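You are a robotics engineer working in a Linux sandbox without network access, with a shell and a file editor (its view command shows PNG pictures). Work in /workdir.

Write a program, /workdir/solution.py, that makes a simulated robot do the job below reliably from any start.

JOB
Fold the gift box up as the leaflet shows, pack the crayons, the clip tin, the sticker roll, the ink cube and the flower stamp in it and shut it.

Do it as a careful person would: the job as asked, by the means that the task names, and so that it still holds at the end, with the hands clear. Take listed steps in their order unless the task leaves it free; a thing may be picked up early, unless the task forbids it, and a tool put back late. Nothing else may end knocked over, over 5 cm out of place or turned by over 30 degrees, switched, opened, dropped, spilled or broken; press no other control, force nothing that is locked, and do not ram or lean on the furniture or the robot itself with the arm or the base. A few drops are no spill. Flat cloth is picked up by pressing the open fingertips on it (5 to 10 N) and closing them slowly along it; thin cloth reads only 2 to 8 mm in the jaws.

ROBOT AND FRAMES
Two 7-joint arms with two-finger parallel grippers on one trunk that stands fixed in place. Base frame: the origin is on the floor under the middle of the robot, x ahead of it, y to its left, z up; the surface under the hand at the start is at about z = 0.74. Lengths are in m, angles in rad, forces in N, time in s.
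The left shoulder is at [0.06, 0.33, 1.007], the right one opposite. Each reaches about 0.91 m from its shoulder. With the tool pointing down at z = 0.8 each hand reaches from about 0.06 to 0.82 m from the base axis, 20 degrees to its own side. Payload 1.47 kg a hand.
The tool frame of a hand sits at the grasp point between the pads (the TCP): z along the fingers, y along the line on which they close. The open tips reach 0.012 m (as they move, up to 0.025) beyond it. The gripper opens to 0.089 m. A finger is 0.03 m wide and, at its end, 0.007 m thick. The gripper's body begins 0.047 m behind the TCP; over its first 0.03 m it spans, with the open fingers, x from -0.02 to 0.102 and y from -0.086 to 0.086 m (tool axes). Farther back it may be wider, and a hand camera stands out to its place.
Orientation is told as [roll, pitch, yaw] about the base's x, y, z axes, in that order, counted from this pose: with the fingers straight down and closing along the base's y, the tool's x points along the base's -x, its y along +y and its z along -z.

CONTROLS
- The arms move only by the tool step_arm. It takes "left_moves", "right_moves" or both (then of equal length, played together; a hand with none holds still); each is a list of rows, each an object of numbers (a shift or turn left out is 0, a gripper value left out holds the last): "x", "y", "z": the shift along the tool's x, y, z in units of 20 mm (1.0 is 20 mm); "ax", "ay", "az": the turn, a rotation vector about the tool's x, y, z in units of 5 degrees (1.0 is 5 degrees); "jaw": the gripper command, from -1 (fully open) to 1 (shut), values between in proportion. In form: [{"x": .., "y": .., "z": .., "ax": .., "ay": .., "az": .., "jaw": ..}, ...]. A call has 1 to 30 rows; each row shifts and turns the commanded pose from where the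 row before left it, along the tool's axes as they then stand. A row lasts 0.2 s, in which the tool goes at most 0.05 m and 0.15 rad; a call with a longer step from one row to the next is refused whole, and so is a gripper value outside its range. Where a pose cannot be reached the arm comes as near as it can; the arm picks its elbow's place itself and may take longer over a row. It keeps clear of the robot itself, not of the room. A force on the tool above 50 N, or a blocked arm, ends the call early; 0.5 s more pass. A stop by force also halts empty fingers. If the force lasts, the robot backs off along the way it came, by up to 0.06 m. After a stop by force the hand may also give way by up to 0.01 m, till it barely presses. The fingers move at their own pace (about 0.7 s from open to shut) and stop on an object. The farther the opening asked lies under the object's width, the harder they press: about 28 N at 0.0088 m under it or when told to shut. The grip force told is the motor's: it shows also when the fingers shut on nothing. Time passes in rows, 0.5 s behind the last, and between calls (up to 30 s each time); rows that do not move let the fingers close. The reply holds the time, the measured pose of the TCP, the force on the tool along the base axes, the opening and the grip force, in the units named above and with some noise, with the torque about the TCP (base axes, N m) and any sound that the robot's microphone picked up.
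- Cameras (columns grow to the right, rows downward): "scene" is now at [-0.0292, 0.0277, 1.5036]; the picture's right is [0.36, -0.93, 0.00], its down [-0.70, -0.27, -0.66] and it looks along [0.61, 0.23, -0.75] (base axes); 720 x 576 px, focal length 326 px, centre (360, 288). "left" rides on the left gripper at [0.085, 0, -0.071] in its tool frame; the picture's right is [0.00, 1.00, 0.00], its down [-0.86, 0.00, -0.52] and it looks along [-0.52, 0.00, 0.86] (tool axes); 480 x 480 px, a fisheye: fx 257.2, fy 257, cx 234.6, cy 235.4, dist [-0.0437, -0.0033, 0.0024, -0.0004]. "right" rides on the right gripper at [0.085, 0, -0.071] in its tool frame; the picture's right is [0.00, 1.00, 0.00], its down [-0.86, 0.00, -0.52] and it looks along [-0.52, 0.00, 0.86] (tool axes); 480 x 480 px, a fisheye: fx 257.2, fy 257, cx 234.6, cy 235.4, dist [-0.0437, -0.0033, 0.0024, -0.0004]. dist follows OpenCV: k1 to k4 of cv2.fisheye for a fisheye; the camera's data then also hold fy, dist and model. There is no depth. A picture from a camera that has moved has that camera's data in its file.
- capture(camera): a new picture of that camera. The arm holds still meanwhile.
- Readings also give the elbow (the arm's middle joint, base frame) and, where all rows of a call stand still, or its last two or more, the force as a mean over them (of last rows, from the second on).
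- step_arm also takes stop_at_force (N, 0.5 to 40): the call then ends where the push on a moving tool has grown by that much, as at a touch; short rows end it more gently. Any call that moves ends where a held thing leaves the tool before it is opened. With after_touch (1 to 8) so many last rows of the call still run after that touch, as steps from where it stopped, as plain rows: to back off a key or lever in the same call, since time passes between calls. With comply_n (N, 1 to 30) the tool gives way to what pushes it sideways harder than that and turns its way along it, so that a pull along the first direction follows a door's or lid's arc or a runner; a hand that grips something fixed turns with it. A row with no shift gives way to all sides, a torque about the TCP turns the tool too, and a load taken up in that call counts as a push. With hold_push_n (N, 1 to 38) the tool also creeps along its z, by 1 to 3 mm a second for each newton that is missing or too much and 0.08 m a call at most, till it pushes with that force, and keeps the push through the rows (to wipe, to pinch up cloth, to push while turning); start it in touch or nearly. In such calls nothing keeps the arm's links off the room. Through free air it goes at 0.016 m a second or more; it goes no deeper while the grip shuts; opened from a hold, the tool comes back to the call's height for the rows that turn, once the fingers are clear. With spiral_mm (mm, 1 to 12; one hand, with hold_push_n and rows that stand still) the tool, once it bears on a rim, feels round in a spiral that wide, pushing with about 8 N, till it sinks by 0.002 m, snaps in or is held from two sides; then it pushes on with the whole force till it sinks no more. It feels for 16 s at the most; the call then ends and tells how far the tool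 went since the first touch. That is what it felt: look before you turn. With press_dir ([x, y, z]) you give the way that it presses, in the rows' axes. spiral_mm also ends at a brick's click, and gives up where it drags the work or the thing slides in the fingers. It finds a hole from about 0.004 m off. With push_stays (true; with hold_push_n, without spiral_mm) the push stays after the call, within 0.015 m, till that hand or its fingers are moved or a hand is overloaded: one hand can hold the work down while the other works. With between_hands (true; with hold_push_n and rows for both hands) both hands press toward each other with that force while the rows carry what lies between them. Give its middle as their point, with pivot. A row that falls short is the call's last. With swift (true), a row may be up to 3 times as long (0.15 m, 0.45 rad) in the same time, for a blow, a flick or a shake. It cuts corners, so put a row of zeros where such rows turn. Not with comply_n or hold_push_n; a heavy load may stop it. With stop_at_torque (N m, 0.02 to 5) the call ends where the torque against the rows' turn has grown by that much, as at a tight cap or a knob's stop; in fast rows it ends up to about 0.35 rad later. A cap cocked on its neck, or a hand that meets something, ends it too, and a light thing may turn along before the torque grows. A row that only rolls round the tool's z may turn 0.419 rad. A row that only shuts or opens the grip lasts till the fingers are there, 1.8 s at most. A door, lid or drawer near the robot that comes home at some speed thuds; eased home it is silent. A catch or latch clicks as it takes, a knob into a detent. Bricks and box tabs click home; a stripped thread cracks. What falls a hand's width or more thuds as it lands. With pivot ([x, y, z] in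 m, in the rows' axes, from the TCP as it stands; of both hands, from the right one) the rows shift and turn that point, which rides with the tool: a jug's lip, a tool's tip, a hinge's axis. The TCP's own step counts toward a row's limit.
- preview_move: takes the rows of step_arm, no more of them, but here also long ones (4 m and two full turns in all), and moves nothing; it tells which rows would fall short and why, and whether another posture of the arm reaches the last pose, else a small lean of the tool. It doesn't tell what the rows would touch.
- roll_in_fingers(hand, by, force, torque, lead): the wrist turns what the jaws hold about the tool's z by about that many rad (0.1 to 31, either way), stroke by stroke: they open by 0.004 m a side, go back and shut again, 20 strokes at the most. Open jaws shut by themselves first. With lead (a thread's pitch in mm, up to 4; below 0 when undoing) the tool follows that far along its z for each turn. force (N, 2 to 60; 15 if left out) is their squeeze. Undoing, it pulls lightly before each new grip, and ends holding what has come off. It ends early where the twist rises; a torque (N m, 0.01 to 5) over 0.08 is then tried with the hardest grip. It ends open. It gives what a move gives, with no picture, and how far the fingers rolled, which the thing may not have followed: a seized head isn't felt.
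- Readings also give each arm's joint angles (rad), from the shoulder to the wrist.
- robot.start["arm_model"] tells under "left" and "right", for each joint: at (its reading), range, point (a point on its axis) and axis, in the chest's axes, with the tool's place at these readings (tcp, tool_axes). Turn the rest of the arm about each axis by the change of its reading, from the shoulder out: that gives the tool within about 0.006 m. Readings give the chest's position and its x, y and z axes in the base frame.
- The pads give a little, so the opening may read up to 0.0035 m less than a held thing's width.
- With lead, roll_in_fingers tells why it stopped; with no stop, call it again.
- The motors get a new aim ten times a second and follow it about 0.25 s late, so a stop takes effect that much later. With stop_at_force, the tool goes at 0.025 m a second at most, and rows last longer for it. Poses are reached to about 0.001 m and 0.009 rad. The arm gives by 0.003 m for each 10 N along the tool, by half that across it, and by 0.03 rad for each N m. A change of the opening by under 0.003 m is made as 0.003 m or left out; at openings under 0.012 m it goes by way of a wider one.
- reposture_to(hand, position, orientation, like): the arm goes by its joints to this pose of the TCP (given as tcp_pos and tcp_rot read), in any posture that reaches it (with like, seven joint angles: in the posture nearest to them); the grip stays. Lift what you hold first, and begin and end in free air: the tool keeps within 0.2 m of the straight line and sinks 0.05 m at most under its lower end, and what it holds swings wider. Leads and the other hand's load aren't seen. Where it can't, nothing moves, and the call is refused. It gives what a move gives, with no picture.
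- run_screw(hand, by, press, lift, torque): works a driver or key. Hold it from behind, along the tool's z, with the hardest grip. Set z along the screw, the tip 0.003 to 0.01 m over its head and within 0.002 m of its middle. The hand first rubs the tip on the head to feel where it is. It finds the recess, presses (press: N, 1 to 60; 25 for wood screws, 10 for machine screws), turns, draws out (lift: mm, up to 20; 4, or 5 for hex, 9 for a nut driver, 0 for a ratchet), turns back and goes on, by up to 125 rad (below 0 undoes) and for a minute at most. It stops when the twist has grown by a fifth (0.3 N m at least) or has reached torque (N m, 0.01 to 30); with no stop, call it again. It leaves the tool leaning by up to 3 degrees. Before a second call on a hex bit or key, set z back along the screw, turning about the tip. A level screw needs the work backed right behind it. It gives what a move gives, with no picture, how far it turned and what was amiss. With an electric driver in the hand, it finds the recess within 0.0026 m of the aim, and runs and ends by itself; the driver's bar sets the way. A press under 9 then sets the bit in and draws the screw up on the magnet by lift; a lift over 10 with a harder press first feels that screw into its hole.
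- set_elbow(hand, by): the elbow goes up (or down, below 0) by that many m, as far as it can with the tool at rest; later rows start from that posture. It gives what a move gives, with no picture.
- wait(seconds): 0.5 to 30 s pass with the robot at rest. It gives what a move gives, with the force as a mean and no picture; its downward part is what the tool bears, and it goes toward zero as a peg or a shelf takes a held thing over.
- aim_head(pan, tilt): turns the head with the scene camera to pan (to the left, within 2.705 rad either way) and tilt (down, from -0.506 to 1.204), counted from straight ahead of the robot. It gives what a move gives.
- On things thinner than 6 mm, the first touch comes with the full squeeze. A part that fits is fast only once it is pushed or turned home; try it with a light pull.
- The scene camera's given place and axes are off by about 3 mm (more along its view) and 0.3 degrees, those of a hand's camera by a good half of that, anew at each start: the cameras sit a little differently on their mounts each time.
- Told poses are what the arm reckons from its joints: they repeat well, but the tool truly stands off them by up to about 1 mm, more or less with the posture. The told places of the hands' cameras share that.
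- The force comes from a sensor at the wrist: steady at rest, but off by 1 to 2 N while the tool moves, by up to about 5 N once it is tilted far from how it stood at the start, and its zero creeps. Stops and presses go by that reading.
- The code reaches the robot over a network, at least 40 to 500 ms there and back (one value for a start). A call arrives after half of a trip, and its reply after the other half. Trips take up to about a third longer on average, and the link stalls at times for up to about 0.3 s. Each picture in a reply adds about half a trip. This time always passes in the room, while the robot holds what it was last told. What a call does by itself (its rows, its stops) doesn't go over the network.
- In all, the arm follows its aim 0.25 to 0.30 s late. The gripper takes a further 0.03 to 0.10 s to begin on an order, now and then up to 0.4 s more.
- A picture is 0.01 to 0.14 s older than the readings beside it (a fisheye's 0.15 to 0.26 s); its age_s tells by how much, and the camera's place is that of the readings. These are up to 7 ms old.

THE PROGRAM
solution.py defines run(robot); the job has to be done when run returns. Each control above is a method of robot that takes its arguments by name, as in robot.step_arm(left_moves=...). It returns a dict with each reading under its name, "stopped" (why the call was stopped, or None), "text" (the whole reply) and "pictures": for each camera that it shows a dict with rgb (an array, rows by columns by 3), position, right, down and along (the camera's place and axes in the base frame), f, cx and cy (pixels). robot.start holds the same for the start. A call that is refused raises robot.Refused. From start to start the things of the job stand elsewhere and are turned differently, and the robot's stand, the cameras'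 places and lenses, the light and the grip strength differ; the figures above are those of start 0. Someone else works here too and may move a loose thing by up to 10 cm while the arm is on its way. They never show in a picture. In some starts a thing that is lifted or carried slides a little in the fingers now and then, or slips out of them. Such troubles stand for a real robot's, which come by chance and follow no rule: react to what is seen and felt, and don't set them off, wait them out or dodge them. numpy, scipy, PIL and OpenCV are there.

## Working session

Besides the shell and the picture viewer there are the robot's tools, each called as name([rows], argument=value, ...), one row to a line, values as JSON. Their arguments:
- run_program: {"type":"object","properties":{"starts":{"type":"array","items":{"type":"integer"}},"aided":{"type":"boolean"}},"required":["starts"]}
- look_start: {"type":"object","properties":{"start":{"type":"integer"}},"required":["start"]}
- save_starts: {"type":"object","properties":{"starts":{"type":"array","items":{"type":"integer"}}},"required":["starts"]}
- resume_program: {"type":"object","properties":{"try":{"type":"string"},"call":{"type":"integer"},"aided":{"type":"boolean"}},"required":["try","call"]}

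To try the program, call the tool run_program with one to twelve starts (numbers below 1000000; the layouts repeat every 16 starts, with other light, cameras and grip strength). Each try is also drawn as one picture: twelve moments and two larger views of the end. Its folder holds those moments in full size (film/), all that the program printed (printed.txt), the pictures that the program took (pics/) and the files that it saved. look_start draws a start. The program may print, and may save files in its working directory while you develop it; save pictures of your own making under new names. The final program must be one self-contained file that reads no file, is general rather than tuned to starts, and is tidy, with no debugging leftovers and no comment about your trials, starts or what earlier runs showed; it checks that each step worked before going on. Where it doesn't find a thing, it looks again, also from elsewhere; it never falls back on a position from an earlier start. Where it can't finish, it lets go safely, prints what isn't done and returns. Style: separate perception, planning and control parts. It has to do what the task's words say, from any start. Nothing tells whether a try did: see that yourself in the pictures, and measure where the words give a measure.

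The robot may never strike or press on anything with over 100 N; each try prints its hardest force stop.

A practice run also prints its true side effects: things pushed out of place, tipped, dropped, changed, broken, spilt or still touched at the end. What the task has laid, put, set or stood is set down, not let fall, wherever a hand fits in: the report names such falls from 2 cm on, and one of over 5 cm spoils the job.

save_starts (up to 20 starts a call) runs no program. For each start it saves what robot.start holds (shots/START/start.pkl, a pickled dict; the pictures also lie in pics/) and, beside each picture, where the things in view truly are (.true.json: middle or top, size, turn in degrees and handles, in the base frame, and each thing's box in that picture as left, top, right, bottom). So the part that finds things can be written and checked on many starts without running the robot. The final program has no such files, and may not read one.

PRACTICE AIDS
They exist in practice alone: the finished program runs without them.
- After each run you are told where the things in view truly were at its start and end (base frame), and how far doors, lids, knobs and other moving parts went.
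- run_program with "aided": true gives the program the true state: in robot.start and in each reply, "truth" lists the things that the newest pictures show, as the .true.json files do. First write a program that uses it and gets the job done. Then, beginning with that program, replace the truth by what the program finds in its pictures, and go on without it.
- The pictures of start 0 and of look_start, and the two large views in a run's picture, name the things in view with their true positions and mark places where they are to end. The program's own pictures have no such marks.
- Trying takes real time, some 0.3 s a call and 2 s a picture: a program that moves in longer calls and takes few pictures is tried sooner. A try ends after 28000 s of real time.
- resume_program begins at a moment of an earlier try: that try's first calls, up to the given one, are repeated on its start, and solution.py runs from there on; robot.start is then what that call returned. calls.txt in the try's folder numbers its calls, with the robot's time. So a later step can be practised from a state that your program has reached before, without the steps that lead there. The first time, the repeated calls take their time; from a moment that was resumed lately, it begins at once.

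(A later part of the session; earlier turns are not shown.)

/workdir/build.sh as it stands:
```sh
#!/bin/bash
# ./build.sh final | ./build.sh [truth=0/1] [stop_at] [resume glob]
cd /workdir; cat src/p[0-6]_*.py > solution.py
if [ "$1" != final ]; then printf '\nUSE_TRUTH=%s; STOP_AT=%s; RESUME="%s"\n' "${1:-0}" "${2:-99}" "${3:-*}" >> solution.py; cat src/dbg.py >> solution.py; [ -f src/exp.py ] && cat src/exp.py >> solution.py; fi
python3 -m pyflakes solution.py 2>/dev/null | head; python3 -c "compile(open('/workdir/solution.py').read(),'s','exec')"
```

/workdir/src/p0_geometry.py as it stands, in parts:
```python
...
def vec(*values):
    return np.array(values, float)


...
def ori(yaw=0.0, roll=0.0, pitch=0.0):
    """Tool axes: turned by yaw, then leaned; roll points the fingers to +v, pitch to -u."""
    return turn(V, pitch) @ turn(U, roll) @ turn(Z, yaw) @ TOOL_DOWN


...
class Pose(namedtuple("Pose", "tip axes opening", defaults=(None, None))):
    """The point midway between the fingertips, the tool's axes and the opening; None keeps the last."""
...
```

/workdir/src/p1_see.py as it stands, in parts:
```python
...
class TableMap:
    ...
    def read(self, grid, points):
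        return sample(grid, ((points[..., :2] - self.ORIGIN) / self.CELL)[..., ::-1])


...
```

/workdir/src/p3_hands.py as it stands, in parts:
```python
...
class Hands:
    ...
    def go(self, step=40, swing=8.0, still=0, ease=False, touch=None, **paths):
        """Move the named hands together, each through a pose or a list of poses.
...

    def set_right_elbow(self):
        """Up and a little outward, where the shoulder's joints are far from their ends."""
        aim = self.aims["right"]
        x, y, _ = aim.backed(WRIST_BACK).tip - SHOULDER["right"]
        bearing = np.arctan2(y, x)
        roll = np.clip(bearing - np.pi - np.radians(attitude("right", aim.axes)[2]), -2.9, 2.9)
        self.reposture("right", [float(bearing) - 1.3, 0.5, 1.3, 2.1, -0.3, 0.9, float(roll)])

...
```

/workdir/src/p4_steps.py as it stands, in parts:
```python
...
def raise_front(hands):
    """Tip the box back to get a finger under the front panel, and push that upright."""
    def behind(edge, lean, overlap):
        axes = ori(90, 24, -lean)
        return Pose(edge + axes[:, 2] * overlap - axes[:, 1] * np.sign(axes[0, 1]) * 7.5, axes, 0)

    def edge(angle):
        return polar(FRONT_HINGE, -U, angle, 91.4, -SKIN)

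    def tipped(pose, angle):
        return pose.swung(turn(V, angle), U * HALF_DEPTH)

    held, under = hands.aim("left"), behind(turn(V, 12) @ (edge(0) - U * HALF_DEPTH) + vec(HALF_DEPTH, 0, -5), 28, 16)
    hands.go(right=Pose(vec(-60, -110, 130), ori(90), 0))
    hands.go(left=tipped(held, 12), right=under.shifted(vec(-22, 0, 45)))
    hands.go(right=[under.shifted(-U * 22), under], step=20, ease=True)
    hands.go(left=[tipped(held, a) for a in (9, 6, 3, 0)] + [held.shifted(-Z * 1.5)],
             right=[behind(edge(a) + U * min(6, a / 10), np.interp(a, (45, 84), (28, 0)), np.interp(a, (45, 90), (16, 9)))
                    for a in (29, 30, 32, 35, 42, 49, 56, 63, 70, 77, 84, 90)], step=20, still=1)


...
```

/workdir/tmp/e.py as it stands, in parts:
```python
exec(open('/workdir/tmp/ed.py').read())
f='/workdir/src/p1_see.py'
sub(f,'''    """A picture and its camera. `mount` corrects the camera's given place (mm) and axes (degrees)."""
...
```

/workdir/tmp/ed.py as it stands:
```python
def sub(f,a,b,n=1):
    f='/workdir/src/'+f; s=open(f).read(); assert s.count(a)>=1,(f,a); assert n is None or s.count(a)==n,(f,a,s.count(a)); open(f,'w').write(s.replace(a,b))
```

run_program(starts=[48,50,51,54,55,15], aided=true)

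```text
start 48: the program ran to its end; ended at 526 s after 256 calls; force stops 0; side effects: none; picture: runs/061_start48/film.png
truly, at the start (base frame, m): gift box middle [0.524, 0.244, 0.741], turned -111.0 degrees; crayons middle [0.397, -0.052, 0.753], turned 99.0 degrees; gift box inside top [0.525, 0.244, 0.743], turned -111.0 degrees; clip tin middle [0.553, -0.061, 0.753], turned 113.0 degrees; sticker roll middle [0.46, 0.009, 0.753], turned 103.0 degrees; ink cube middle [0.533, 0.026, 0.753], turned 97.0 degrees; flower stamp middle [0.48, -0.079, 0.754], turned 111.0 degrees; cream goods tray middle [0.47, -0.035, 0.745], turned 103.0 degrees; gift box right front ear middle [0.394, 0.174, 0.741], turned to -0.0 degrees (shut 90.0, open 0.0); gift box front wall middle [0.437, 0.278, 0.741], turned to -0.0 degrees (shut 90.0, open 0.0); gift box wall top middle [0.414, 0.287, 0.741], turned to -0.0 degrees (shut 90.0, open 0.0); gift box inner wall middle [0.391, 0.296, 0.741], turned to 0.0 degrees (shut 90.0, open 0.0); rag middle [0.527, -0.317, 0.75], its own corners [[0.386, -0.217, 0.741], [0.388, -0.391, 0.744], [0.672, -0.44, 0.741], [0.662, -0.225, 0.741]], 58% lying open; gift box right side middle [0.482, 0.139, 0.741], turned to 0.0 degrees (shut 90.0, open 0.0); gift box right back ear middle [0.569, 0.105, 0.741], turned to 0.0 degrees (shut 90.0, open 0.0); gift box left front ear middle [0.476, 0.384, 0.741], turned to -0.0 degrees (shut 90.0, open 0.0)
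truly, at the end (base frame, m): gift box middle [0.408, 0.248, 0.741], turned -92.0 degrees; crayons middle [0.432, 0.203, 0.752], turned 88.0 degrees; gift box inside top [0.41, 0.248, 0.743], turned -92.0 degrees; clip tin middle [0.434, 0.271, 0.752], turned 26.0 degrees; sticker roll middle [0.377, 0.299, 0.752], turned 104.0 degrees; ink cube middle [0.376, 0.247, 0.752], turned 88.0 degrees; flower stamp middle [0.374, 0.195, 0.753], turned 88.0 degrees; gift box right lid wing middle [0.41, 0.162, 0.766], turned to 92.5 degrees (shut 90.0, open 0.0); gift box right side middle [0.405, 0.157, 0.763], turned to 89.4 degrees (shut 90.0, open 0.0); gift box right back ear middle [0.474, 0.179, 0.763], turned to 89.4 degrees (shut 90.0, open 0.0); gift box right front ear middle [0.337, 0.186, 0.763], turned to 89.5 degrees (shut 90.0, open 0.0); gift box lid middle [0.415, 0.248, 0.782], turned to 94.7 degrees (shut 90.0, open 0.0); gift box wall top middle [0.34, 0.251, 0.785], turned to 84.8 degrees (shut 90.0, open 0.0); gift box inner wall middle [0.343, 0.251, 0.764], turned to 94.2 degrees (shut 90.0, open 0.0); gift box lid flap middle [0.348, 0.25, 0.762], turned to 85.0 degrees (shut 90.0, open 0.0); gift box front wall middle [0.336, 0.251, 0.763], turned to 89.3 degrees (shut 90.0, open 0.0)
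truly, parts that move: gift box right front ear turns from 90 (shut) to 0 (open) degrees: -0 at the start, -48.9 to 159.2 on the way, 89.5 at the end; gift box front wall turns from 90 (shut) to 0 (open) degrees: -0 at the start, -0 to 90.9 on the way, 89.3 at the end; gift box wall top turns from 90 (shut) to 0 (open) degrees: -0 at the start, -0 to 97.9 on the way, 84.8 at the end; gift box inner wall turns from 90 (shut) to 0 (open) degrees: 0 at the start, 0 to 110 on the way, 94.2 at the end; gift box right side turns from 90 (shut) to 0 (open) degrees: 0 at the start, -0.1 to 152.3 on the way, 89.4 at the end; gift box right back ear turns from 90 (shut) to 0 (open) degrees: 0 at the start, -48.9 to 165.6 on the way, 89.4 at the end; gift box left front ear turns from 90 (shut) to 0 (open) degrees: -0 at the start, -72.9 to 159 on the way, 89.5 at the end; gift box left side turns from 90 (shut) to 0 (open) degrees: 0 at the start, -0.1 to 159.2 on the way, 89.8 at the end
The box is folded, packed and shut.

start 50: the program ran to its end; ended at 246 s after 110 calls; force stops 0; side effects: none; picture: runs/061_start50/film.png
truly, at the start (base frame, m): gift box middle [0.474, 0.124, 0.741], turned -68.0 degrees; crayons middle [0.373, -0.141, 0.753], turned 94.0 degrees; gift box inside top [0.476, 0.125, 0.743], turned -68.0 degrees; clip tin middle [0.528, -0.165, 0.753], turned 108.0 degrees; sticker roll middle [0.441, -0.086, 0.753], turned 98.0 degrees; ink cube middle [0.515, -0.076, 0.753], turned 92.0 degrees; flower stamp middle [0.453, -0.175, 0.754], turned 106.0 degrees; gift box left side middle [0.432, 0.229, 0.741], turned to 0.0 degrees (shut 90.0, open 0.0); gift box left front ear middle [0.343, 0.193, 0.741], turned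 to -0.0 degrees (shut 90.0, open 0.0); gift box front wall middle [0.388, 0.089, 0.741], turned to -0.0 degrees (shut 90.0, open 0.0); gift box left back ear middle [0.518, 0.264, 0.741], turned to 0.0 degrees (shut 90.0, open 0.0); gift box wall top middle [0.365, 0.08, 0.741], turned to -0.0 degrees (shut 90.0, open 0.0); gift box back wall middle [0.561, 0.159, 0.741], turned to -0.0 degrees (shut 90.0, open 0.0); gift box inner wall middle [0.342, 0.071, 0.741], turned to 0.0 degrees (shut 90.0, open 0.0); gift box right side middle [0.517, 0.019, 0.741], turned to 0.0 degrees (shut 90.0, open 0.0); cream goods tray middle [0.447, -0.131, 0.745], turned 98.0 degrees
truly, at the end (base frame, m): gift box middle [0.447, 0.14, 0.742], turned -78.0 degrees; crayons middle [0.373, -0.141, 0.753], turned 94.0 degrees; gift box inside top [0.448, 0.14, 0.743], turned -78.0 degrees; clip tin middle [0.528, -0.165, 0.753], turned 108.0 degrees; sticker roll middle [0.441, -0.086, 0.753], turned 98.0 degrees; ink cube middle [0.515, -0.076, 0.753], turned 92.0 degrees; flower stamp middle [0.453, -0.175, 0.754], turned 106.0 degrees; gift box right side middle [0.466, 0.047, 0.763], turned to 81.6 degrees (shut 90.0, open 0.0); gift box right front ear middle [0.39, 0.059, 0.767], turned to 83.4 degrees (shut 90.0, open 0.0); gift box left side middle [0.428, 0.232, 0.763], turned to 83.4 degrees (shut 90.0, open 0.0); gift box left front ear middle [0.364, 0.191, 0.766], turned to 85.5 degrees (shut 90.0, open 0.0); gift box right back ear middle [0.529, 0.084, 0.766], turned to 86.0 degrees (shut 90.0, open 0.0); cream goods tray middle [0.447, -0.131, 0.745], turned 98.0 degrees; gift box inner wall middle [0.314, 0.113, 0.773], turned to 1.2 degrees (shut 90.0, open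 0.0); gift box wall top middle [0.335, 0.117, 0.762], turned to 1.1 degrees (shut 90.0, open 0.0); gift box left back ear middle [0.501, 0.222, 0.766], turned to 87.1 degrees (shut 90.0, open 0.0)
truly, parts that move: gift box left side turns from 90 (shut) to 0 (open) degrees: 0 at the start, -0.1 to 158.1 on the way, 83.4 at the end; gift box left front ear turns from 90 (shut) to 0 (open) degrees: -0 at the start, -69.5 to 159.7 on the way, 85.5 at the end; gift box front wall turns from 90 (shut) to 0 (open) degrees: -0 at the start, -0 to 58.3 on the way, 25.9 at the end; gift box left back ear turns from 90 (shut) to 0 (open) degrees: 0 at the start, -69.5 to 168 on the way, 87.1 at the end; gift box wall top turns from 90 (shut) to 0 (open) degrees: -0 at the start, -0 to 7 on the way, 1.1 at the end; gift box back wall turns from 90 (shut) to 0 (open) degrees: -0 at the start, -0.1 to 11.1 on the way, -0 at the end; gift box inner wall turns from 90 (shut) to 0 (open) degrees: 0 at the start, 0 to 6.1 on the way, 1.2 at the end; gift box right side turns from 90 (shut) to 0 (open) degrees: 0 at the start, -0.1 to 155.2 on the way, 81.6 at the end
Trouble while trying to fold and latch the front wall: a pose is out of reach.
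Not done: fold and latch the front wall; fold back wall, wings and tuck; pack the crayons; pack the clip tin; pack the sticker roll; pack the ink cube; pack the flower stamp; shut the lid.

start 51: the program ran to its end; ended at 535 s after 254 calls; force stops 0; side effects: none; picture: runs/061_start51/film.png
truly, at the start (base frame, m): gift box middle [0.494, 0.227, 0.741], turned -86.0 degrees; crayons middle [0.5, -0.138, 0.753], turned -173.0 degrees; gift box inside top [0.495, 0.227, 0.743], turned -86.0 degrees; clip tin middle [0.515, 0.017, 0.753], turned -159.0 degrees; sticker roll middle [0.442, -0.073, 0.753], turned -169.0 degrees; ink cube middle [0.427, 0.0, 0.753], turned -175.0 degrees; flower stamp middle [0.53, -0.056, 0.754], turned -161.0 degrees; gift box front wall middle [0.401, 0.221, 0.741], turned to -0.0 degrees (shut 90.0, open 0.0); gift box right front ear middle [0.406, 0.108, 0.741], turned to -0.0 degrees (shut 90.0, open 0.0); gift box wall top middle [0.376, 0.219, 0.741], turned to -0.0 degrees (shut 90.0, open 0.0); gift box right side middle [0.501, 0.114, 0.741], turned to 0.0 degrees (shut 90.0, open 0.0); gift box inner wall middle [0.351, 0.218, 0.741], turned to 0.0 degrees (shut 90.0, open 0.0); gift box left front ear middle [0.391, 0.334, 0.741], turned to -0.0 degrees (shut 90.0, open 0.0); gift box back wall middle [0.587, 0.233, 0.741], turned to -0.0 degrees (shut 90.0, open 0.0); gift box right back ear middle [0.593, 0.12, 0.741], turned to 0.0 degrees (shut 90.0, open 0.0); gift box left side middle [0.486, 0.34, 0.741], turned to 0.0 degrees (shut 90.0, open 0.0)
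truly, at the end (base frame, m): gift box middle [0.406, 0.251, 0.741], turned -92.0 degrees; crayons middle [0.431, 0.204, 0.752], turned 88.0 degrees; gift box inside top [0.408, 0.251, 0.743], turned -92.0 degrees; clip tin middle [0.431, 0.274, 0.752], turned 113.0 degrees; sticker roll middle [0.378, 0.302, 0.752], turned -168.0 degrees; ink cube middle [0.375, 0.248, 0.752], turned 178.0 degrees; flower stamp middle [0.372, 0.198, 0.753], turned 178.0 degrees; gift box right lid wing middle [0.408, 0.164, 0.766], turned to 92.6 degrees (shut 90.0, open 0.0); gift box right side middle [0.403, 0.159, 0.763], turned to 89.4 degrees (shut 90.0, open 0.0); gift box right back ear middle [0.472, 0.181, 0.763], turned to 90.0 degrees (shut 90.0, open 0.0); gift box right front ear middle [0.335, 0.188, 0.763], turned to 89.5 degrees (shut 90.0, open 0.0); gift box lid middle [0.413, 0.25, 0.782], turned to 94.2 degrees (shut 90.0, open 0.0); gift box wall top middle [0.338, 0.253, 0.785], turned to 84.6 degrees (shut 90.0, open 0.0); gift box lid flap middle [0.346, 0.253, 0.763], turned to 85.5 degrees (shut 90.0, open 0.0); gift box inner wall middle [0.341, 0.253, 0.764], turned to 94.4 degrees (shut 90.0, open 0.0); gift box front wall middle [0.334, 0.253, 0.763], turned to 89.3 degrees (shut 90.0, open 0.0)
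truly, parts that move: gift box front wall turns from 90 (shut) to 0 (open) degrees: -0 at the start, -0 to 90.7 on the way, 89.3 at the end; gift box right front ear turns from 90 (shut) to 0 (open) degrees: -0 at the start, -56.2 to 158.8 on the way, 89.5 at the end; gift box wall top turns from 90 (shut) to 0 (open) degrees: -0 at the start, -0 to 97.5 on the way, 84.6 at the end; gift box right side turns from 90 (shut) to 0 (open) degrees: 0 at the start, -0.1 to 154.3 on the way, 89.4 at the end; gift box inner wall turns from 90 (shut) to 0 (open) degrees: 0 at the start, 0 to 110.7 on the way, 94.4 at the end; gift box left front ear turns from 90 (shut) to 0 (open) degrees: -0 at the start, -73.2 to 159.2 on the way, 89.5 at the end; gift box back wall turns from 90 (shut) to 0 (open) degrees: -0 at the start, -0.3 to 90.6 on the way, 87.7 at the end; gift box right back ear turns from 90 (shut) to 0 (open) degrees: 0 at the start, -56.1 to 164.1 on the way, 90 at the end
The box is folded, packed and shut.

start 54: the program ran to its end; ended at 551 s after 255 calls; force stops 0; side effects: none; picture: runs/061_start54/film.png
truly, at the start (base frame, m): gift box middle [0.5, 0.194, 0.741], turned -74.0 degrees; crayons middle [0.628, -0.066, 0.753], turned -85.0 degrees; gift box inside top [0.502, 0.194, 0.743], turned -74.0 degrees; clip tin middle [0.473, -0.044, 0.753], turned -71.0 degrees; sticker roll middle [0.56, -0.122, 0.753], turned -81.0 degrees; ink cube middle [0.486, -0.133, 0.753], turned -87.0 degrees; flower stamp middle [0.547, -0.033, 0.754], turned -73.0 degrees; gift box front wall middle [0.411, 0.167, 0.741], turned to -0.0 degrees (shut 90.0, open 0.0); gift box wall top middle [0.387, 0.16, 0.741], turned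 to -0.0 degrees (shut 90.0, open 0.0); gift box inner wall middle [0.364, 0.153, 0.741], turned to -0.0 degrees (shut 90.0, open 0.0); gift box right front ear middle [0.441, 0.058, 0.741], turned to -0.0 degrees (shut 90.0, open 0.0); rag middle [0.577, -0.317, 0.75], its own corners [[0.436, -0.217, 0.741], [0.438, -0.39, 0.744], [0.723, -0.439, 0.741], [0.712, -0.225, 0.741]], 58% lying open; gift box left front ear middle [0.377, 0.275, 0.741], turned to -0.0 degrees (shut 90.0, open 0.0); gift box right side middle [0.532, 0.085, 0.741], turned to 0.0 degrees (shut 90.0, open 0.0); cream goods tray middle [0.554, -0.078, 0.745], turned -81.0 degrees; gift box left side middle [0.468, 0.302, 0.741], turned to 0.0 degrees (shut 90.0, open 0.0)
truly, at the end (base frame, m): gift box middle [0.432, 0.21, 0.741], turned -92.0 degrees; crayons middle [0.456, 0.163, 0.752], turned -92.0 degrees; gift box inside top [0.434, 0.21, 0.743], turned -92.0 degrees; clip tin middle [0.457, 0.235, 0.752], turned -160.0 degrees; sticker roll middle [0.403, 0.261, 0.752], turned -80.0 degrees; ink cube middle [0.402, 0.208, 0.752], turned -92.0 degrees; flower stamp middle [0.397, 0.158, 0.753], turned -93.0 degrees; gift box right lid wing middle [0.433, 0.123, 0.766], turned to 90.8 degrees (shut 90.0, open 0.0); gift box right side middle [0.428, 0.119, 0.763], turned to 89.4 degrees (shut 90.0, open 0.0); gift box right back ear middle [0.498, 0.14, 0.763], turned to 89.7 degrees (shut 90.0, open 0.0); gift box right front ear middle [0.361, 0.149, 0.763], turned to 89.5 degrees (shut 90.0, open 0.0); gift box lid middle [0.439, 0.21, 0.782], turned to 94.3 degrees (shut 90.0, open 0.0); gift box wall top middle [0.364, 0.213, 0.785], turned to 84.8 degrees (shut 90.0, open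 0.0); gift box lid flap middle [0.372, 0.213, 0.763], turned to 85.4 degrees (shut 90.0, open 0.0); gift box inner wall middle [0.367, 0.213, 0.764], turned to 94.2 degrees (shut 90.0, open 0.0); gift box front wall middle [0.36, 0.213, 0.763], turned to 89.3 degrees (shut 90.0, open 0.0)
truly, parts that move: gift box front wall turns from 90 (shut) to 0 (open) degrees: -0 at the start, -0 to 90.9 on the way, 89.3 at the end; gift box wall top turns from 90 (shut) to 0 (open) degrees: -0 at the start, -0 to 98.1 on the way, 84.8 at the end; gift box inner wall turns from 90 (shut) to 0 (open) degrees: -0 at the start, -0 to 110 on the way, 94.2 at the end; gift box right front ear turns from 90 (shut) to 0 (open) degrees: -0 at the start, -55 to 160.4 on the way, 89.5 at the end; gift box left front ear turns from 90 (shut) to 0 (open) degrees: -0 at the start, -70.9 to 159.5 on the way, 89.5 at the end; gift box right side turns from 90 (shut) to 0 (open) degrees: 0 at the start, -0.1 to 154 on the way, 89.4 at the end; gift box left side turns from 90 (shut) to 0 (open) degrees: 0 at the start, -0.1 to 158.6 on the way, 89.3 at the end; gift box left back ear turns from 90 (shut) to 0 (open) degrees: 0 at the start, -70.9 to 167.3 on the way, 89.6 at the end
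The box is folded, packed and shut.

start 55: the program ran to its end; ended at 244 s after 112 calls; force stops 0; side effects: none; picture: runs/061_start55/film.png
truly, at the start (base frame, m): gift box middle [0.525, 0.02, 0.741], turned -102.0 degrees; crayons middle [0.546, -0.237, 0.753], turned -104.0 degrees; gift box inside top [0.526, 0.02, 0.743], turned -102.0 degrees; clip tin middle [0.406, -0.166, 0.753], turned -90.0 degrees; sticker roll middle [0.464, -0.268, 0.753], turned -100.0 degrees; ink cube middle [0.39, -0.254, 0.753], turned -106.0 degrees; flower stamp middle [0.48, -0.179, 0.754], turned -92.0 degrees; gift box front wall middle [0.433, 0.04, 0.741], turned to -0.0 degrees (shut 90.0, open 0.0); gift box wall top middle [0.409, 0.045, 0.741], turned to -0.0 degrees (shut 90.0, open 0.0); cream goods tray middle [0.472, -0.223, 0.745], turned -100.0 degrees; gift box inner wall middle [0.385, 0.05, 0.741], turned to 0.0 degrees (shut 90.0, open 0.0); gift box right front ear middle [0.408, -0.071, 0.741], turned to -0.0 degrees (shut 90.0, open 0.0); gift box right side middle [0.501, -0.09, 0.741], turned to 0.0 degrees (shut 90.0, open 0.0); rag middle [0.477, -0.467, 0.75], its own corners [[0.336, -0.367, 0.741], [0.338, -0.54, 0.744], [0.623, -0.589, 0.741], [0.612, -0.375, 0.741]], 58% lying open; gift box left front ear middle [0.454, 0.151, 0.741], turned to -0.0 degrees (shut 90.0, open 0.0); gift box left side middle [0.548, 0.131, 0.741], turned to 0.0 degrees (shut 90.0, open 0.0)
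truly, at the end (base frame, m): gift box middle [0.495, 0.069, 0.742], turned -88.0 degrees; crayons middle [0.546, -0.237, 0.753], turned -104.0 degrees; gift box inside top [0.497, 0.069, 0.743], turned -88.0 degrees; clip tin middle [0.406, -0.166, 0.753], turned -90.0 degrees; sticker roll middle [0.464, -0.268, 0.753], turned -100.0 degrees; ink cube middle [0.39, -0.254, 0.753], turned -106.0 degrees; flower stamp middle [0.48, -0.179, 0.754], turned -92.0 degrees; gift box right side middle [0.499, -0.026, 0.763], turned to 80.0 degrees (shut 90.0, open 0.0); gift box right front ear middle [0.425, -0.003, 0.767], turned to 81.1 degrees (shut 90.0, open 0.0); gift box left side middle [0.491, 0.163, 0.763], turned to 82.6 degrees (shut 90.0, open 0.0); gift box left front ear middle [0.421, 0.134, 0.766], turned to 83.2 degrees (shut 90.0, open 0.0); gift box right back ear middle [0.568, 0.001, 0.767], turned to 84.1 degrees (shut 90.0, open 0.0); cream goods tray middle [0.472, -0.223, 0.745], turned -100.0 degrees; gift box left back ear middle [0.561, 0.142, 0.766], turned to 87.2 degrees (shut 90.0, open 0.0); gift box inner wall middle [0.36, 0.064, 0.774], turned to 1.3 degrees (shut 90.0, open 0.0); gift box wall top middle [0.382, 0.065, 0.762], turned to 1.3 degrees (shut 90.0, open 0.0)
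truly, parts that move: gift box front wall turns from 90 (shut) to 0 (open) degrees: -0 at the start, -0 to 58.8 on the way, 26.4 at the end; gift box wall top turns from 90 (shut) to 0 (open) degrees: -0 at the start, -0 to 6.8 on the way, 1.3 at the end; gift box inner wall turns from 90 (shut) to 0 (open) degrees: 0 at the start, 0 to 5.9 on the way, 1.3 at the end; gift box right front ear turns from 90 (shut) to 0 (open) degrees: -0 at the start, -52.4 to 158.2 on the way, 81.1 at the end; gift box right side turns from 90 (shut) to 0 (open) degrees: 0 at the start, -0.1 to 153.3 on the way, 80 at the end; gift box left front ear turns from 90 (shut) to 0 (open) degrees: -0 at the start, -69 to 160.1 on the way, 83.2 at the end; gift box left side turns from 90 (shut) to 0 (open) degrees: 0 at the start, -0.2 to 157.9 on the way, 82.6 at the end; gift box right back ear turns from 90 (shut) to 0 (open) degrees: 0 at the start, -52.3 to 164.1 on the way, 84.1 at the end
Trouble while trying to fold and latch the front wall: a pose is out of reach.
Not done: fold and latch the front wall; fold back wall, wings and tuck; pack the crayons; pack the clip tin; pack the sticker roll; pack the ink cube; pack the flower stamp; shut the lid.

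start 15: the program ran to its end; ended at 581 s after 262 calls; force stops 0; side effects: none; picture: runs/061_start15/film.png
truly, at the start (base frame, m): gift box middle [0.594, 0.256, 0.741], turned -118.0 degrees; crayons middle [0.46, 0.004, 0.753], turned -3.0 degrees; gift box inside top [0.595, 0.255, 0.743], turned -118.0 degrees; clip tin middle [0.418, -0.147, 0.753], turned 11.0 degrees; sticker roll middle [0.506, -0.071, 0.753], turned 1.0 degrees; ink cube middle [0.508, -0.146, 0.753], turned -5.0 degrees; flower stamp middle [0.416, -0.072, 0.754], turned 9.0 degrees; gift box right front ear middle [0.457, 0.2, 0.741], turned to -0.0 degrees (shut 90.0, open 0.0); gift box front wall middle [0.511, 0.3, 0.741], turned to -0.0 degrees (shut 90.0, open 0.0); gift box wall top middle [0.489, 0.311, 0.741], turned to -0.0 degrees (shut 90.0, open 0.0); gift box inner wall middle [0.468, 0.322, 0.741], turned to 0.0 degrees (shut 90.0, open 0.0); gift box right side middle [0.541, 0.156, 0.741], turned to 0.0 degrees (shut 90.0, open 0.0); cream goods tray middle [0.461, -0.071, 0.745], turned 1.0 degrees; gift box left front ear middle [0.562, 0.4, 0.741], turned to -0.0 degrees (shut 90.0, open 0.0); rag middle [0.577, -0.317, 0.75], its own corners [[0.436, -0.217, 0.741], [0.438, -0.39, 0.744], [0.723, -0.439, 0.741], [0.712, -0.225, 0.741]], 58% lying open; gift box right back ear middle [0.623, 0.113, 0.741], turned to 0.0 degrees (shut 90.0, open 0.0)
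truly, at the end (base frame, m): gift box middle [0.436, 0.227, 0.741], turned -94.0 degrees; crayons middle [0.459, 0.178, 0.752], turned -94.0 degrees; gift box inside top [0.438, 0.227, 0.743], turned -94.0 degrees; clip tin middle [0.462, 0.247, 0.752], turned -77.0 degrees; sticker roll middle [0.407, 0.275, 0.752], turned 2.0 degrees; ink cube middle [0.407, 0.222, 0.752], turned -3.0 degrees; flower stamp middle [0.401, 0.17, 0.753], turned -4.0 degrees; gift box left side middle [0.443, 0.319, 0.763], turned to 89.6 degrees (shut 90.0, open 0.0); gift box right lid wing middle [0.435, 0.14, 0.766], turned to 90.9 degrees (shut 90.0, open 0.0); gift box right side middle [0.43, 0.136, 0.763], turned to 89.6 degrees (shut 90.0, open 0.0); gift box left lid wing middle [0.448, 0.313, 0.766], turned to 92.4 degrees (shut 90.0, open 0.0); gift box right back ear middle [0.5, 0.155, 0.763], turned to 89.6 degrees (shut 90.0, open 0.0); gift box right front ear middle [0.363, 0.168, 0.763], turned to 89.5 degrees (shut 90.0, open 0.0); gift box left front ear middle [0.373, 0.297, 0.763], turned to 89.5 degrees (shut 90.0, open 0.0); gift box left back ear middle [0.509, 0.289, 0.763], turned to 89.6 degrees (shut 90.0, open 0.0); gift box lid middle [0.443, 0.227, 0.782], turned to 95.0 degrees (shut 90.0, open 0.0)
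truly, parts that move: gift box right front ear turns from 90 (shut) to 0 (open) degrees: -0 at the start, -42.3 to 159.3 on the way, 89.5 at the end; gift box front wall turns from 90 (shut) to 0 (open) degrees: -0 at the start, -0 to 90.7 on the way, 89.3 at the end; gift box wall top turns from 90 (shut) to 0 (open) degrees: -0 at the start, -0 to 97.4 on the way, 83.3 at the end; gift box inner wall turns from 90 (shut) to 0 (open) degrees: 0 at the start, 0 to 111.6 on the way, 95.7 at the end; gift box right side turns from 90 (shut) to 0 (open) degrees: 0 at the start, -0.1 to 150.5 on the way, 89.6 at the end; gift box left front ear turns from 90 (shut) to 0 (open) degrees: -0 at the start, -74.4 to 156.7 on the way, 89.5 at the end; gift box right back ear turns from 90 (shut) to 0 (open) degrees: 0 at the start, -42.2 to 165.3 on the way, 89.6 at the end; gift box left side turns from 90 (shut) to 0 (open) degrees: 0 at the start, -0.1 to 159.6 on the way, 89.6 at the end
Trouble while trying to shut the lid: the box is not to be seen.
Not done: shut the lid.
```

```bash
cd /workdir; sed -i "s#'/workdir/src/p#'p#" tmp/e.py; python3 tmp/e.py; ./build.sh 0; for s in 50 55; do sed -n '/== STEP 5/,/TROUBLE/p' runs/061_start$s/log.txt | cut -c1-250;  grep -E "^#(9[6-9]|10[0-6]) " runs/061_start$s/joints.txt | sed -E 's/L \[.*\] R/R/'; done; for s in 48 51 54 15; do grep -E "raise_front" runs/061_start$s/joints.txt | tail -3| sed -E 's/L \[.*\] R/R/'; done
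```

```text
== STEP 5 fold and latch the front wall from call 97 t=207
#98 move_box<fold_front |l -4.0,85.5,16.3 F 0.1,-0.2,0.2 o2.9 | SL=90 eLB=87 eLF=85 eRB=86 eRF=84 box -14,-6 y1 t0
#99 raise_front<fold_front |r -49.2,-115.3,140.9 F -0.0,-0.2,-0.1 o12.5 | SL=90 SR=82 eLB=87 eLF=85 eRB=86 eRF=84 box 0,0 y0 t0
#100 raise_front<fold_front |r -59.9,-109.7,129.2 F -0.3,-0.2,-0.3 o0.0 | SL=90 SR=82 eLB=87 eLF=85 eRB=86 eRF=84 box 0,0 y0 t0
#101 raise_front<fold_front |l 15.4,91.3,28.9 F -0.7,-0.8,2.4 o2.9 |r -179.6,5.8,72.0 F 0.3,-0.0,-0.4 o0.0 | B=10 SL=90 eLB=87 eLF=85 eRF=84 box 2,-0 y0 t11
#102 raise_front<fold_front |r -158.5,6.1,27.3 F -2.6,-0.3,-0.3 o0.0 | B=10 F=2 SL=90 eLB=87 eLF=85 eRF=84 box 3,-0 y0 t11
#103 raise_front<fold_front |l 10.9,92.3,16.3 F 1.1,-0.4,4.1 o3.1 |r -118.2,5.5,63.7 F -1.5,-0.6,-0.6 o0.0 | F=58 I=6 SL=91 SR=82 T=7 eLB=87 eLF=88 eRF=84 box 1,1 y1 t1
    !! right hand out of reach, approached as far as the arm can: row 8 (row 8: joint 3 at its end (1 is at the shoulder); short by 0.009 m and 0.07 rad)
    joints [0.461, 0.024, -0.166, 2.651, 0.007, 0.469, 0.454] [-2.072, -0.178, 3.07, 2.555, -0.511, -0.133, 2.871]
== TROUBLE fold and latch the front wall Failed('a pose is out of reach')
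#97 reposture<set_right_elbow R [-0.9, 0.4, 1.59, 2.14, -0.13, 0.83, -2.56] e[0.17, -0.39, 1.28]
#98 move_box<fold_front R [-0.9, 0.4, 1.58, 2.14, -0.13, 0.84, -2.56] e[0.17, -0.39, 1.28]
#99 raise_front<fold_front R [-0.35, 0.09, 1.18, 2.2, -0.05, 0.88, 1.6] e[0.12, -0.3, 1.3]
#100 raise_front<fold_front R [-0.2, 0.12, 1.06, 2.19, -0.13, 0.9, 2.37] e[0.13, -0.3, 1.3]
#101 raise_front<fold_front R [-0.59, -0.29, 1.95, 2.73, 0.17, -0.26, 2.58] e[0.0, -0.23, 1.28]
#102 raise_front<fold_front R [-1.09, -0.42, 2.35, 2.68, -0.05, -0.42, 2.75] e[0.02, -0.18, 1.26]
#103 raise_front<fold_front R [-2.07, -0.18, 3.07, 2.56, -0.51, -0.13, 2.87] e[0.11, -0.24, 1.29]
#104 let_go<withdraw R [-2.08, -0.18, 3.08, 2.55, -0.52, -0.13, 2.88] e[0.11, -0.24, 1.29]
#105 let_go<withdraw R [-1.88, 0.07, 2.95, 2.67, -0.23, 0.02, 2.64] e[0.08, -0.3, 1.3]
#106 withdraw<<module> R [-1.0, 0.83, 1.79, 2.26, -0.75, 0.89, -0.62] e[0.21, -0.48, 1.21]
== STEP 5 fold and latch the front wall from call 99 t=205
#100 move_box<fold_front |l -23.9,82.2,15.9 F 0.2,0.5,0.1 o2.8 | SL=90 eLB=88 eLF=83 eRB=84 eRF=81 box -33,-9 y1 t0
#101 raise_front<fold_front |r -46.8,-114.4,141.2 F 0.4,0.3,0.3 o12.0 | SL=90 SR=81 eLB=88 eLF=83 eRB=84 eRF=81 box 0,1 y0 t0
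#102 raise_front<fold_front |r -59.6,-110.0,130.3 F 0.5,-0.1,0.0 o0.0 | SL=90 SR=81 eLB=88 eLF=83 eRB=84 eRF=81 box 0,1 y0 t0
#103 raise_front<fold_front |l 14.7,91.6,29.2 F -0.1,0.9,2.2 o2.8 |r -180.6,6.4,72.6 F -0.7,0.6,0.2 o0.0 | B=10 SL=90 eLB=87 eLF=83 eRF=81 box 2,0 y0 t12
#104 raise_front<fold_front |r -158.7,6.1,27.8 F -1.4,0.4,0.2 o0.0 | B=10 SL=90 eLB=87 eLF=83 eRF=81 box 3,-0 y-0 t11
#105 raise_front<fold_front |l 10.1,92.1,16.1 F 0.5,0.5,3.5 o3.2 |r -117.6,5.2,64.3 F -0.6,0.5,-0.7 o0.0 | F=59 I=6 SL=90 SR=80 T=7 eLB=87 eLF=88 eRF=82 box 1,0 y1 t1
    !! right hand out of reach, approached as far as the arm can: row 8 (row 8: the arm can't take that pose from this posture; short by 0.009 m and 0.052 rad)
    joints [1.302, 0.401, -0.892, 2.318, 0.546, 0.634, -0.002] [-2.084, -0.14, 2.979, 2.616, -0.311, -0.145, 2.724]
== TROUBLE fold and latch the front wall Failed('a pose is out of reach')
#97 look<fold_right_ears R [-0.48, 0.04, 0.91, 2.12, 0.36, 0.88, -2.92] e[0.12, -0.31, 1.3]
#99 reposture<set_right_elbow R [-1.04, 0.4, 1.57, 2.13, -0.14, 0.84, -2.56] e[0.16, -0.4, 1.28]
#100 move_box<fold_front R [-1.04, 0.4, 1.57, 2.13, -0.13, 0.84, -2.56] e[0.16, -0.4, 1.28]
#101 raise_front<fold_front R [-1.26, 0.01, 1.92, 2.24, 0.04, 0.87, 1.54] e[0.1, -0.3, 1.3]
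#102 raise_front<fold_front R [-1.4, -0.03, 2.09, 2.24, 0.03, 0.89, 2.25] e[0.1, -0.29, 1.3]
#103 raise_front<fold_front R [-0.71, -0.25, 2.05, 2.74, 0.6, -0.27, 2.26] e[0.02, -0.23, 1.28]
#104 raise_front<fold_front R [-1.28, -0.37, 2.47, 2.72, 0.19, -0.44, 2.56] e[0.05, -0.18, 1.27]
#105 raise_front<fold_front R [-2.08, -0.14, 2.98, 2.62, -0.31, -0.14, 2.72] e[0.11, -0.25, 1.29]
#106 let_go<withdraw R [-2.09, -0.14, 2.99, 2.62, -0.31, -0.14, 2.73] e[0.11, -0.25, 1.29]
#104 raise_front<fold_front R [2.03, 0.55, -0.75, 2.18, -0.19, 0.02, 3.06] e[0.01, -0.15, 1.24]
#105 raise_front<fold_front R [1.93, 0.68, -0.62, 2.14, 0.19, -0.09, 2.74] e[0.01, -0.12, 1.21]
#106 raise_front<fold_front R [1.05, 0.53, 0.03, 1.8, 0.44, 0.48, 2.23] e[0.16, -0.16, 1.23]
#102 raise_front<fold_front R [2.07, 0.59, -0.77, 2.12, -0.1, 0.08, 3.06] e[-0.0, -0.14, 1.23]
#103 raise_front<fold_front R [2.0, 0.73, -0.68, 2.08, 0.32, -0.02, 2.72] e[-0.0, -0.11, 1.2]
#104 raise_front<fold_front R [1.2, 0.54, -0.13, 1.79, 0.55, 0.5, 2.22] e[0.14, -0.15, 1.23]
#103 raise_front<fold_front R [2.1, 0.5, -0.87, 2.31, -0.2, -0.04, 3.08] e[0.01, -0.16, 1.25]
#104 raise_front<fold_front R [1.92, 0.62, -0.66, 2.27, 0.19, -0.16, 2.73] e[0.02, -0.13, 1.22]
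#105 raise_front<fold_front R [0.92, 0.44, 0.09, 1.95, 0.45, 0.44, 2.19] e[0.16, -0.19, 1.25]
#101 raise_front<fold_front R [2.01, 0.56, -0.76, 2.17, -0.17, 0.02, 3.06] e[0.01, -0.14, 1.24]
#102 raise_front<fold_front R [1.91, 0.69, -0.63, 2.13, 0.24, -0.08, 2.71] e[0.02, -0.11, 1.21]
#103 raise_front<fold_front R [1.05, 0.52, -0.02, 1.81, 0.47, 0.48, 2.22] e[0.16, -0.16, 1.23]
```

```bash
cd /workdir; cat tmp/t9.py; cat tmp/mock.py; cat kin.py
```

```text
exec(open('/workdir/tmp/tv.py').read())
def rep(n,v):
    t=TableMap(v); b=find_blank(v,t); g=b.place if b else vec(450,200,0); out=[]
    for st in (SIDES_STAGE,FRONT_STAGE,LID_STAGE):
        t0=time.time(); g=choose_place(t,st,g); out+=[g,'%.0f'%place_margin(t,st,g[None])[0]]
    print(n,*out,'%.1fs'%(time.time()-t0))
for n in (32,1,18,3,4,5,6,23,8,25,10,27,12,13,30,31): rep(n,View(pickle.load(open('/workdir/shots/%d/start.pkl'%n,'rb'))['pictures']['scene']))
for f in sorted(glob.glob('/workdir/runs/053*/shots.pkl')): rep(f[14:26],View(pickle.load(open(f,'rb'))[0]['pic']))
# offline: record every commanded pose of the steps, in the box frame
import sys,pickle,glob
exec("".join(open(f).read() for f in sorted(glob.glob('/workdir/src/p[0-6]_*.py'))))
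np.set_printoptions(precision=1,suppress=True,linewidth=200)
class Rb:
    Refused=KeyError; start=pickle.load(open('/workdir/shots/0/start.pkl','rb'))
REC=[]
def _where():
    f=sys._getframe(2)
    while f.f_code.co_name in('go','_play','press','lift','bear','view','look','_look','park_left'): f=f.f_back
    return '%s:%d'%(f.f_code.co_name,f.f_lineno)
def _play(self,frames,options):
    w=_where()
    for fr in frames:
        self.aims.update(fr)
        for h in fr: REC.append((CUR[0],w,h,self.aim(h),self.aim(OTHER[h])))
    return False
Hands._play=_play; Hands.pose=Hands.aim; Hands.force=lambda s,h:np.zeros(3); Hands.give=lambda s,h:np.eye(3)*0.3
Hands.seek=Hands.expect_grip=Hands.reposture=lambda *a,**k:None
def _call(s,*a,**k): return {}
Hands.call=_call
Hands.clicks=property(lambda s:s.__dict__.__setitem__('c',s.__dict__.get('c',0)+2) or s.__dict__['c'],lambda s,v:None)
def _look(self,poses,folds=(),calibrate=False):
    for p in poses: self.hands.go(right=p)
    self.believe(self.box.with_folds(dict(folds)))
Work.look=_look; Work.move_box=lambda *a:None
CUR=['']
def record():
    w=Work(Rb); w.believe(Box((0,0,0))); w.goal=np.zeros(3); w.hands.aims={'left':PARKED.opened(0),'right':FROM_SIDE}
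    w.settle=lambda *a,**k:None
    for i,s in enumerate(STEPS):
        if i==0 or 'pack' in s[0]: continue
        CUR[0]=i; s[1](w)
    return REC
if __name__=='__main__':
    R=record(); print(len(R))
    for place in ((388,266,-3),(413,270,3),(440,245,-2),(381,194,-9)):
        print(place)
        for i in sorted({r[0] for r in R}):
            for h in SIDE:
                L=[(float(reach_margin(h,r[3],vec(*place))),r[1],r[3]) for r in R if r[0]==i and r[2]==h]
                if L:
                    m=min(L,key=lambda x:x[0])
                    if m[0]<40: print('  ',i,h,'%.0f'%m[0],m[1],m[2].tip,attitude(h,m[2].axes))
import numpy as np, pickle
from scipy.spatial.transform import Rotation as Rot
class Arm:
    def __init__(s,m,chest):
        s.q0=np.array(m['at']); s.lim=np.array(m['range']); s.P=np.array(m['point'])+chest; s.A=np.array(m['axis']); s.A/=np.linalg.norm(s.A,axis=1)[:,None]
        s.tcp=np.array(m['tcp'])+chest; s.R=np.array(m['tool_axes']).T
    def fk(s,q):
        R=np.eye(3); t=np.zeros(3); P=[];A=[]
        for i in range(7):
            p=R@s.P[i]+t; a=R@s.A[i]; P.append(p);A.append(a)
            Q=Rot.from_rotvec(a*(q[i]-s.q0[i])).as_matrix(); R=Q@R; t=Q@(t-p)+p
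        return R@s.tcp+t,R@s.R,np.array(P),np.array(A)
    def jac(s,q,at=None):
        p,R,P,A=s.fk(q); at=p if at is None else at
        return np.vstack([np.cross(A,at-P).T,A.T])
```

```bash
cd /workdir; cat > tmp/e.py <<'E'
exec(open('/workdir/tmp/ed.py').read())
f='p3_hands.py'
sub(f,'''    def set_right_elbow(self):
        """Up and a little outward, where the shoulder's joints are far from their ends."""''','''    def set_right_elbow(self, outward=1.3):
        """Up and a little to one side, where the shoulder's joints are far from their ends."""''')
sub(f,'[float(bearing) - 1.3, 0.5, 1.3, 2.1, -0.3, 0.9, float(roll)]','[float(bearing) - outward, 0.5, outward, 2.1, -outward / 4, 0.9, float(roll)]')
f='p4_steps.py'
sub(f,'''    hands.go(right=Pose(vec(-60, -110, 130), ori(90), 0))
''','''    hands.go(right=Pose(vec(20, -110, 170), ori(90), 0))
    hands.set_right_elbow(-0.5)
''')
E
python3 tmp/e.py; ./build.sh 0 99 '061*'
```

```text
(no output)
```

resume_program(try="061_start55", call=99, aided=true)

```text
start 55: the program ran to its end; ended at 263 s after 23 calls; force stops 0; side effects: none; picture: runs/062_start55/film.png
truly, at the start (base frame, m): gift box middle [0.525, 0.02, 0.741], turned -102.0 degrees; crayons middle [0.546, -0.237, 0.753], turned -104.0 degrees; gift box inside top [0.526, 0.02, 0.743], turned -102.0 degrees; clip tin middle [0.406, -0.166, 0.753], turned -90.0 degrees; sticker roll middle [0.464, -0.268, 0.753], turned -100.0 degrees; ink cube middle [0.39, -0.254, 0.753], turned -106.0 degrees; flower stamp middle [0.48, -0.179, 0.754], turned -92.0 degrees; gift box front wall middle [0.433, 0.04, 0.741], turned to -0.0 degrees (shut 90.0, open 0.0); gift box wall top middle [0.409, 0.045, 0.741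], turned to -0.0 degrees (shut 90.0, open 0.0); cream goods tray middle [0.472, -0.223, 0.745], turned -100.0 degrees; gift box inner wall middle [0.385, 0.05, 0.741], turned to 0.0 degrees (shut 90.0, open 0.0); gift box right front ear middle [0.408, -0.071, 0.741], turned to -0.0 degrees (shut 90.0, open 0.0); gift box right side middle [0.501, -0.09, 0.741], turned to 0.0 degrees (shut 90.0, open 0.0); rag middle [0.477, -0.467, 0.75], its own corners [[0.336, -0.367, 0.741], [0.338, -0.54, 0.744], [0.623, -0.589, 0.741], [0.612, -0.375, 0.741]], 58% lying open; gift box left front ear middle [0.454, 0.151, 0.741], turned to -0.0 degrees (shut 90.0, open 0.0); gift box left side middle [0.548, 0.131, 0.741], turned to 0.0 degrees (shut 90.0, open 0.0)
truly, at the end (base frame, m): gift box middle [0.511, 0.062, 0.742], turned -87.0 degrees; crayons middle [0.546, -0.237, 0.753], turned -104.0 degrees; gift box inside top [0.512, 0.062, 0.743], turned -87.0 degrees; clip tin middle [0.406, -0.166, 0.753], turned -90.0 degrees; sticker roll middle [0.464, -0.268, 0.753], turned -100.0 degrees; ink cube middle [0.39, -0.254, 0.753], turned -106.0 degrees; flower stamp middle [0.48, -0.179, 0.754], turned -92.0 degrees; gift box right front ear middle [0.442, -0.01, 0.767], turned to 81.3 degrees (shut 90.0, open 0.0); gift box right side middle [0.515, -0.033, 0.763], turned to 80.7 degrees (shut 90.0, open 0.0); gift box inner wall middle [0.417, 0.058, 0.803], turned to 7.0 degrees (shut 90.0, open 0.0); gift box left side middle [0.506, 0.156, 0.763], turned to 82.6 degrees (shut 90.0, open 0.0); gift box wall top middle [0.413, 0.057, 0.779], turned to 41.6 degrees (shut 90.0, open 0.0); gift box left front ear middle [0.436, 0.126, 0.766], turned to 83.1 degrees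 (shut 90.0, open 0.0); gift box right back ear middle [0.585, -0.005, 0.767], turned to 84.1 degrees (shut 90.0, open 0.0); gift box front wall middle [0.426, 0.058, 0.758], turned to 51.5 degrees (shut 90.0, open 0.0); cream goods tray middle [0.472, -0.223, 0.745], turned -100.0 degrees
truly, parts that move: gift box front wall turns from 90 (shut) to 0 (open) degrees: -0 at the start, -0 to 91 on the way, 51.5 at the end; gift box wall top turns from 90 (shut) to 0 (open) degrees: -0 at the start, -0 to 75.8 on the way, 41.6 at the end; gift box inner wall turns from 90 (shut) to 0 (open) degrees: 0 at the start, 0 to 19.7 on the way, 7 at the end; gift box right front ear turns from 90 (shut) to 0 (open) degrees: -0 at the start, -52.4 to 158.2 on the way, 81.3 at the end; gift box right side turns from 90 (shut) to 0 (open) degrees: 0 at the start, -0.1 to 153.3 on the way, 80.7 at the end; gift box left front ear turns from 90 (shut) to 0 (open) degrees: -0 at the start, -69 to 160.1 on the way, 83.1 at the end; gift box left side turns from 90 (shut) to 0 (open) degrees: 0 at the start, -0.2 to 157.9 on the way, 82.6 at the end; gift box right back ear turns from 90 (shut) to 0 (open) degrees: 0 at the start, -52.3 to 164.1 on the way, 84.1 at the end
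Trouble while trying to fold and latch the front wall: the right hand has not got hold of the doubled front wall.
Not done: fold and latch the front wall; fold back wall, wings and tuck; pack the crayons; pack the clip tin; pack the sticker roll; pack the ink cube; pack the flower stamp; shut the lid.
```

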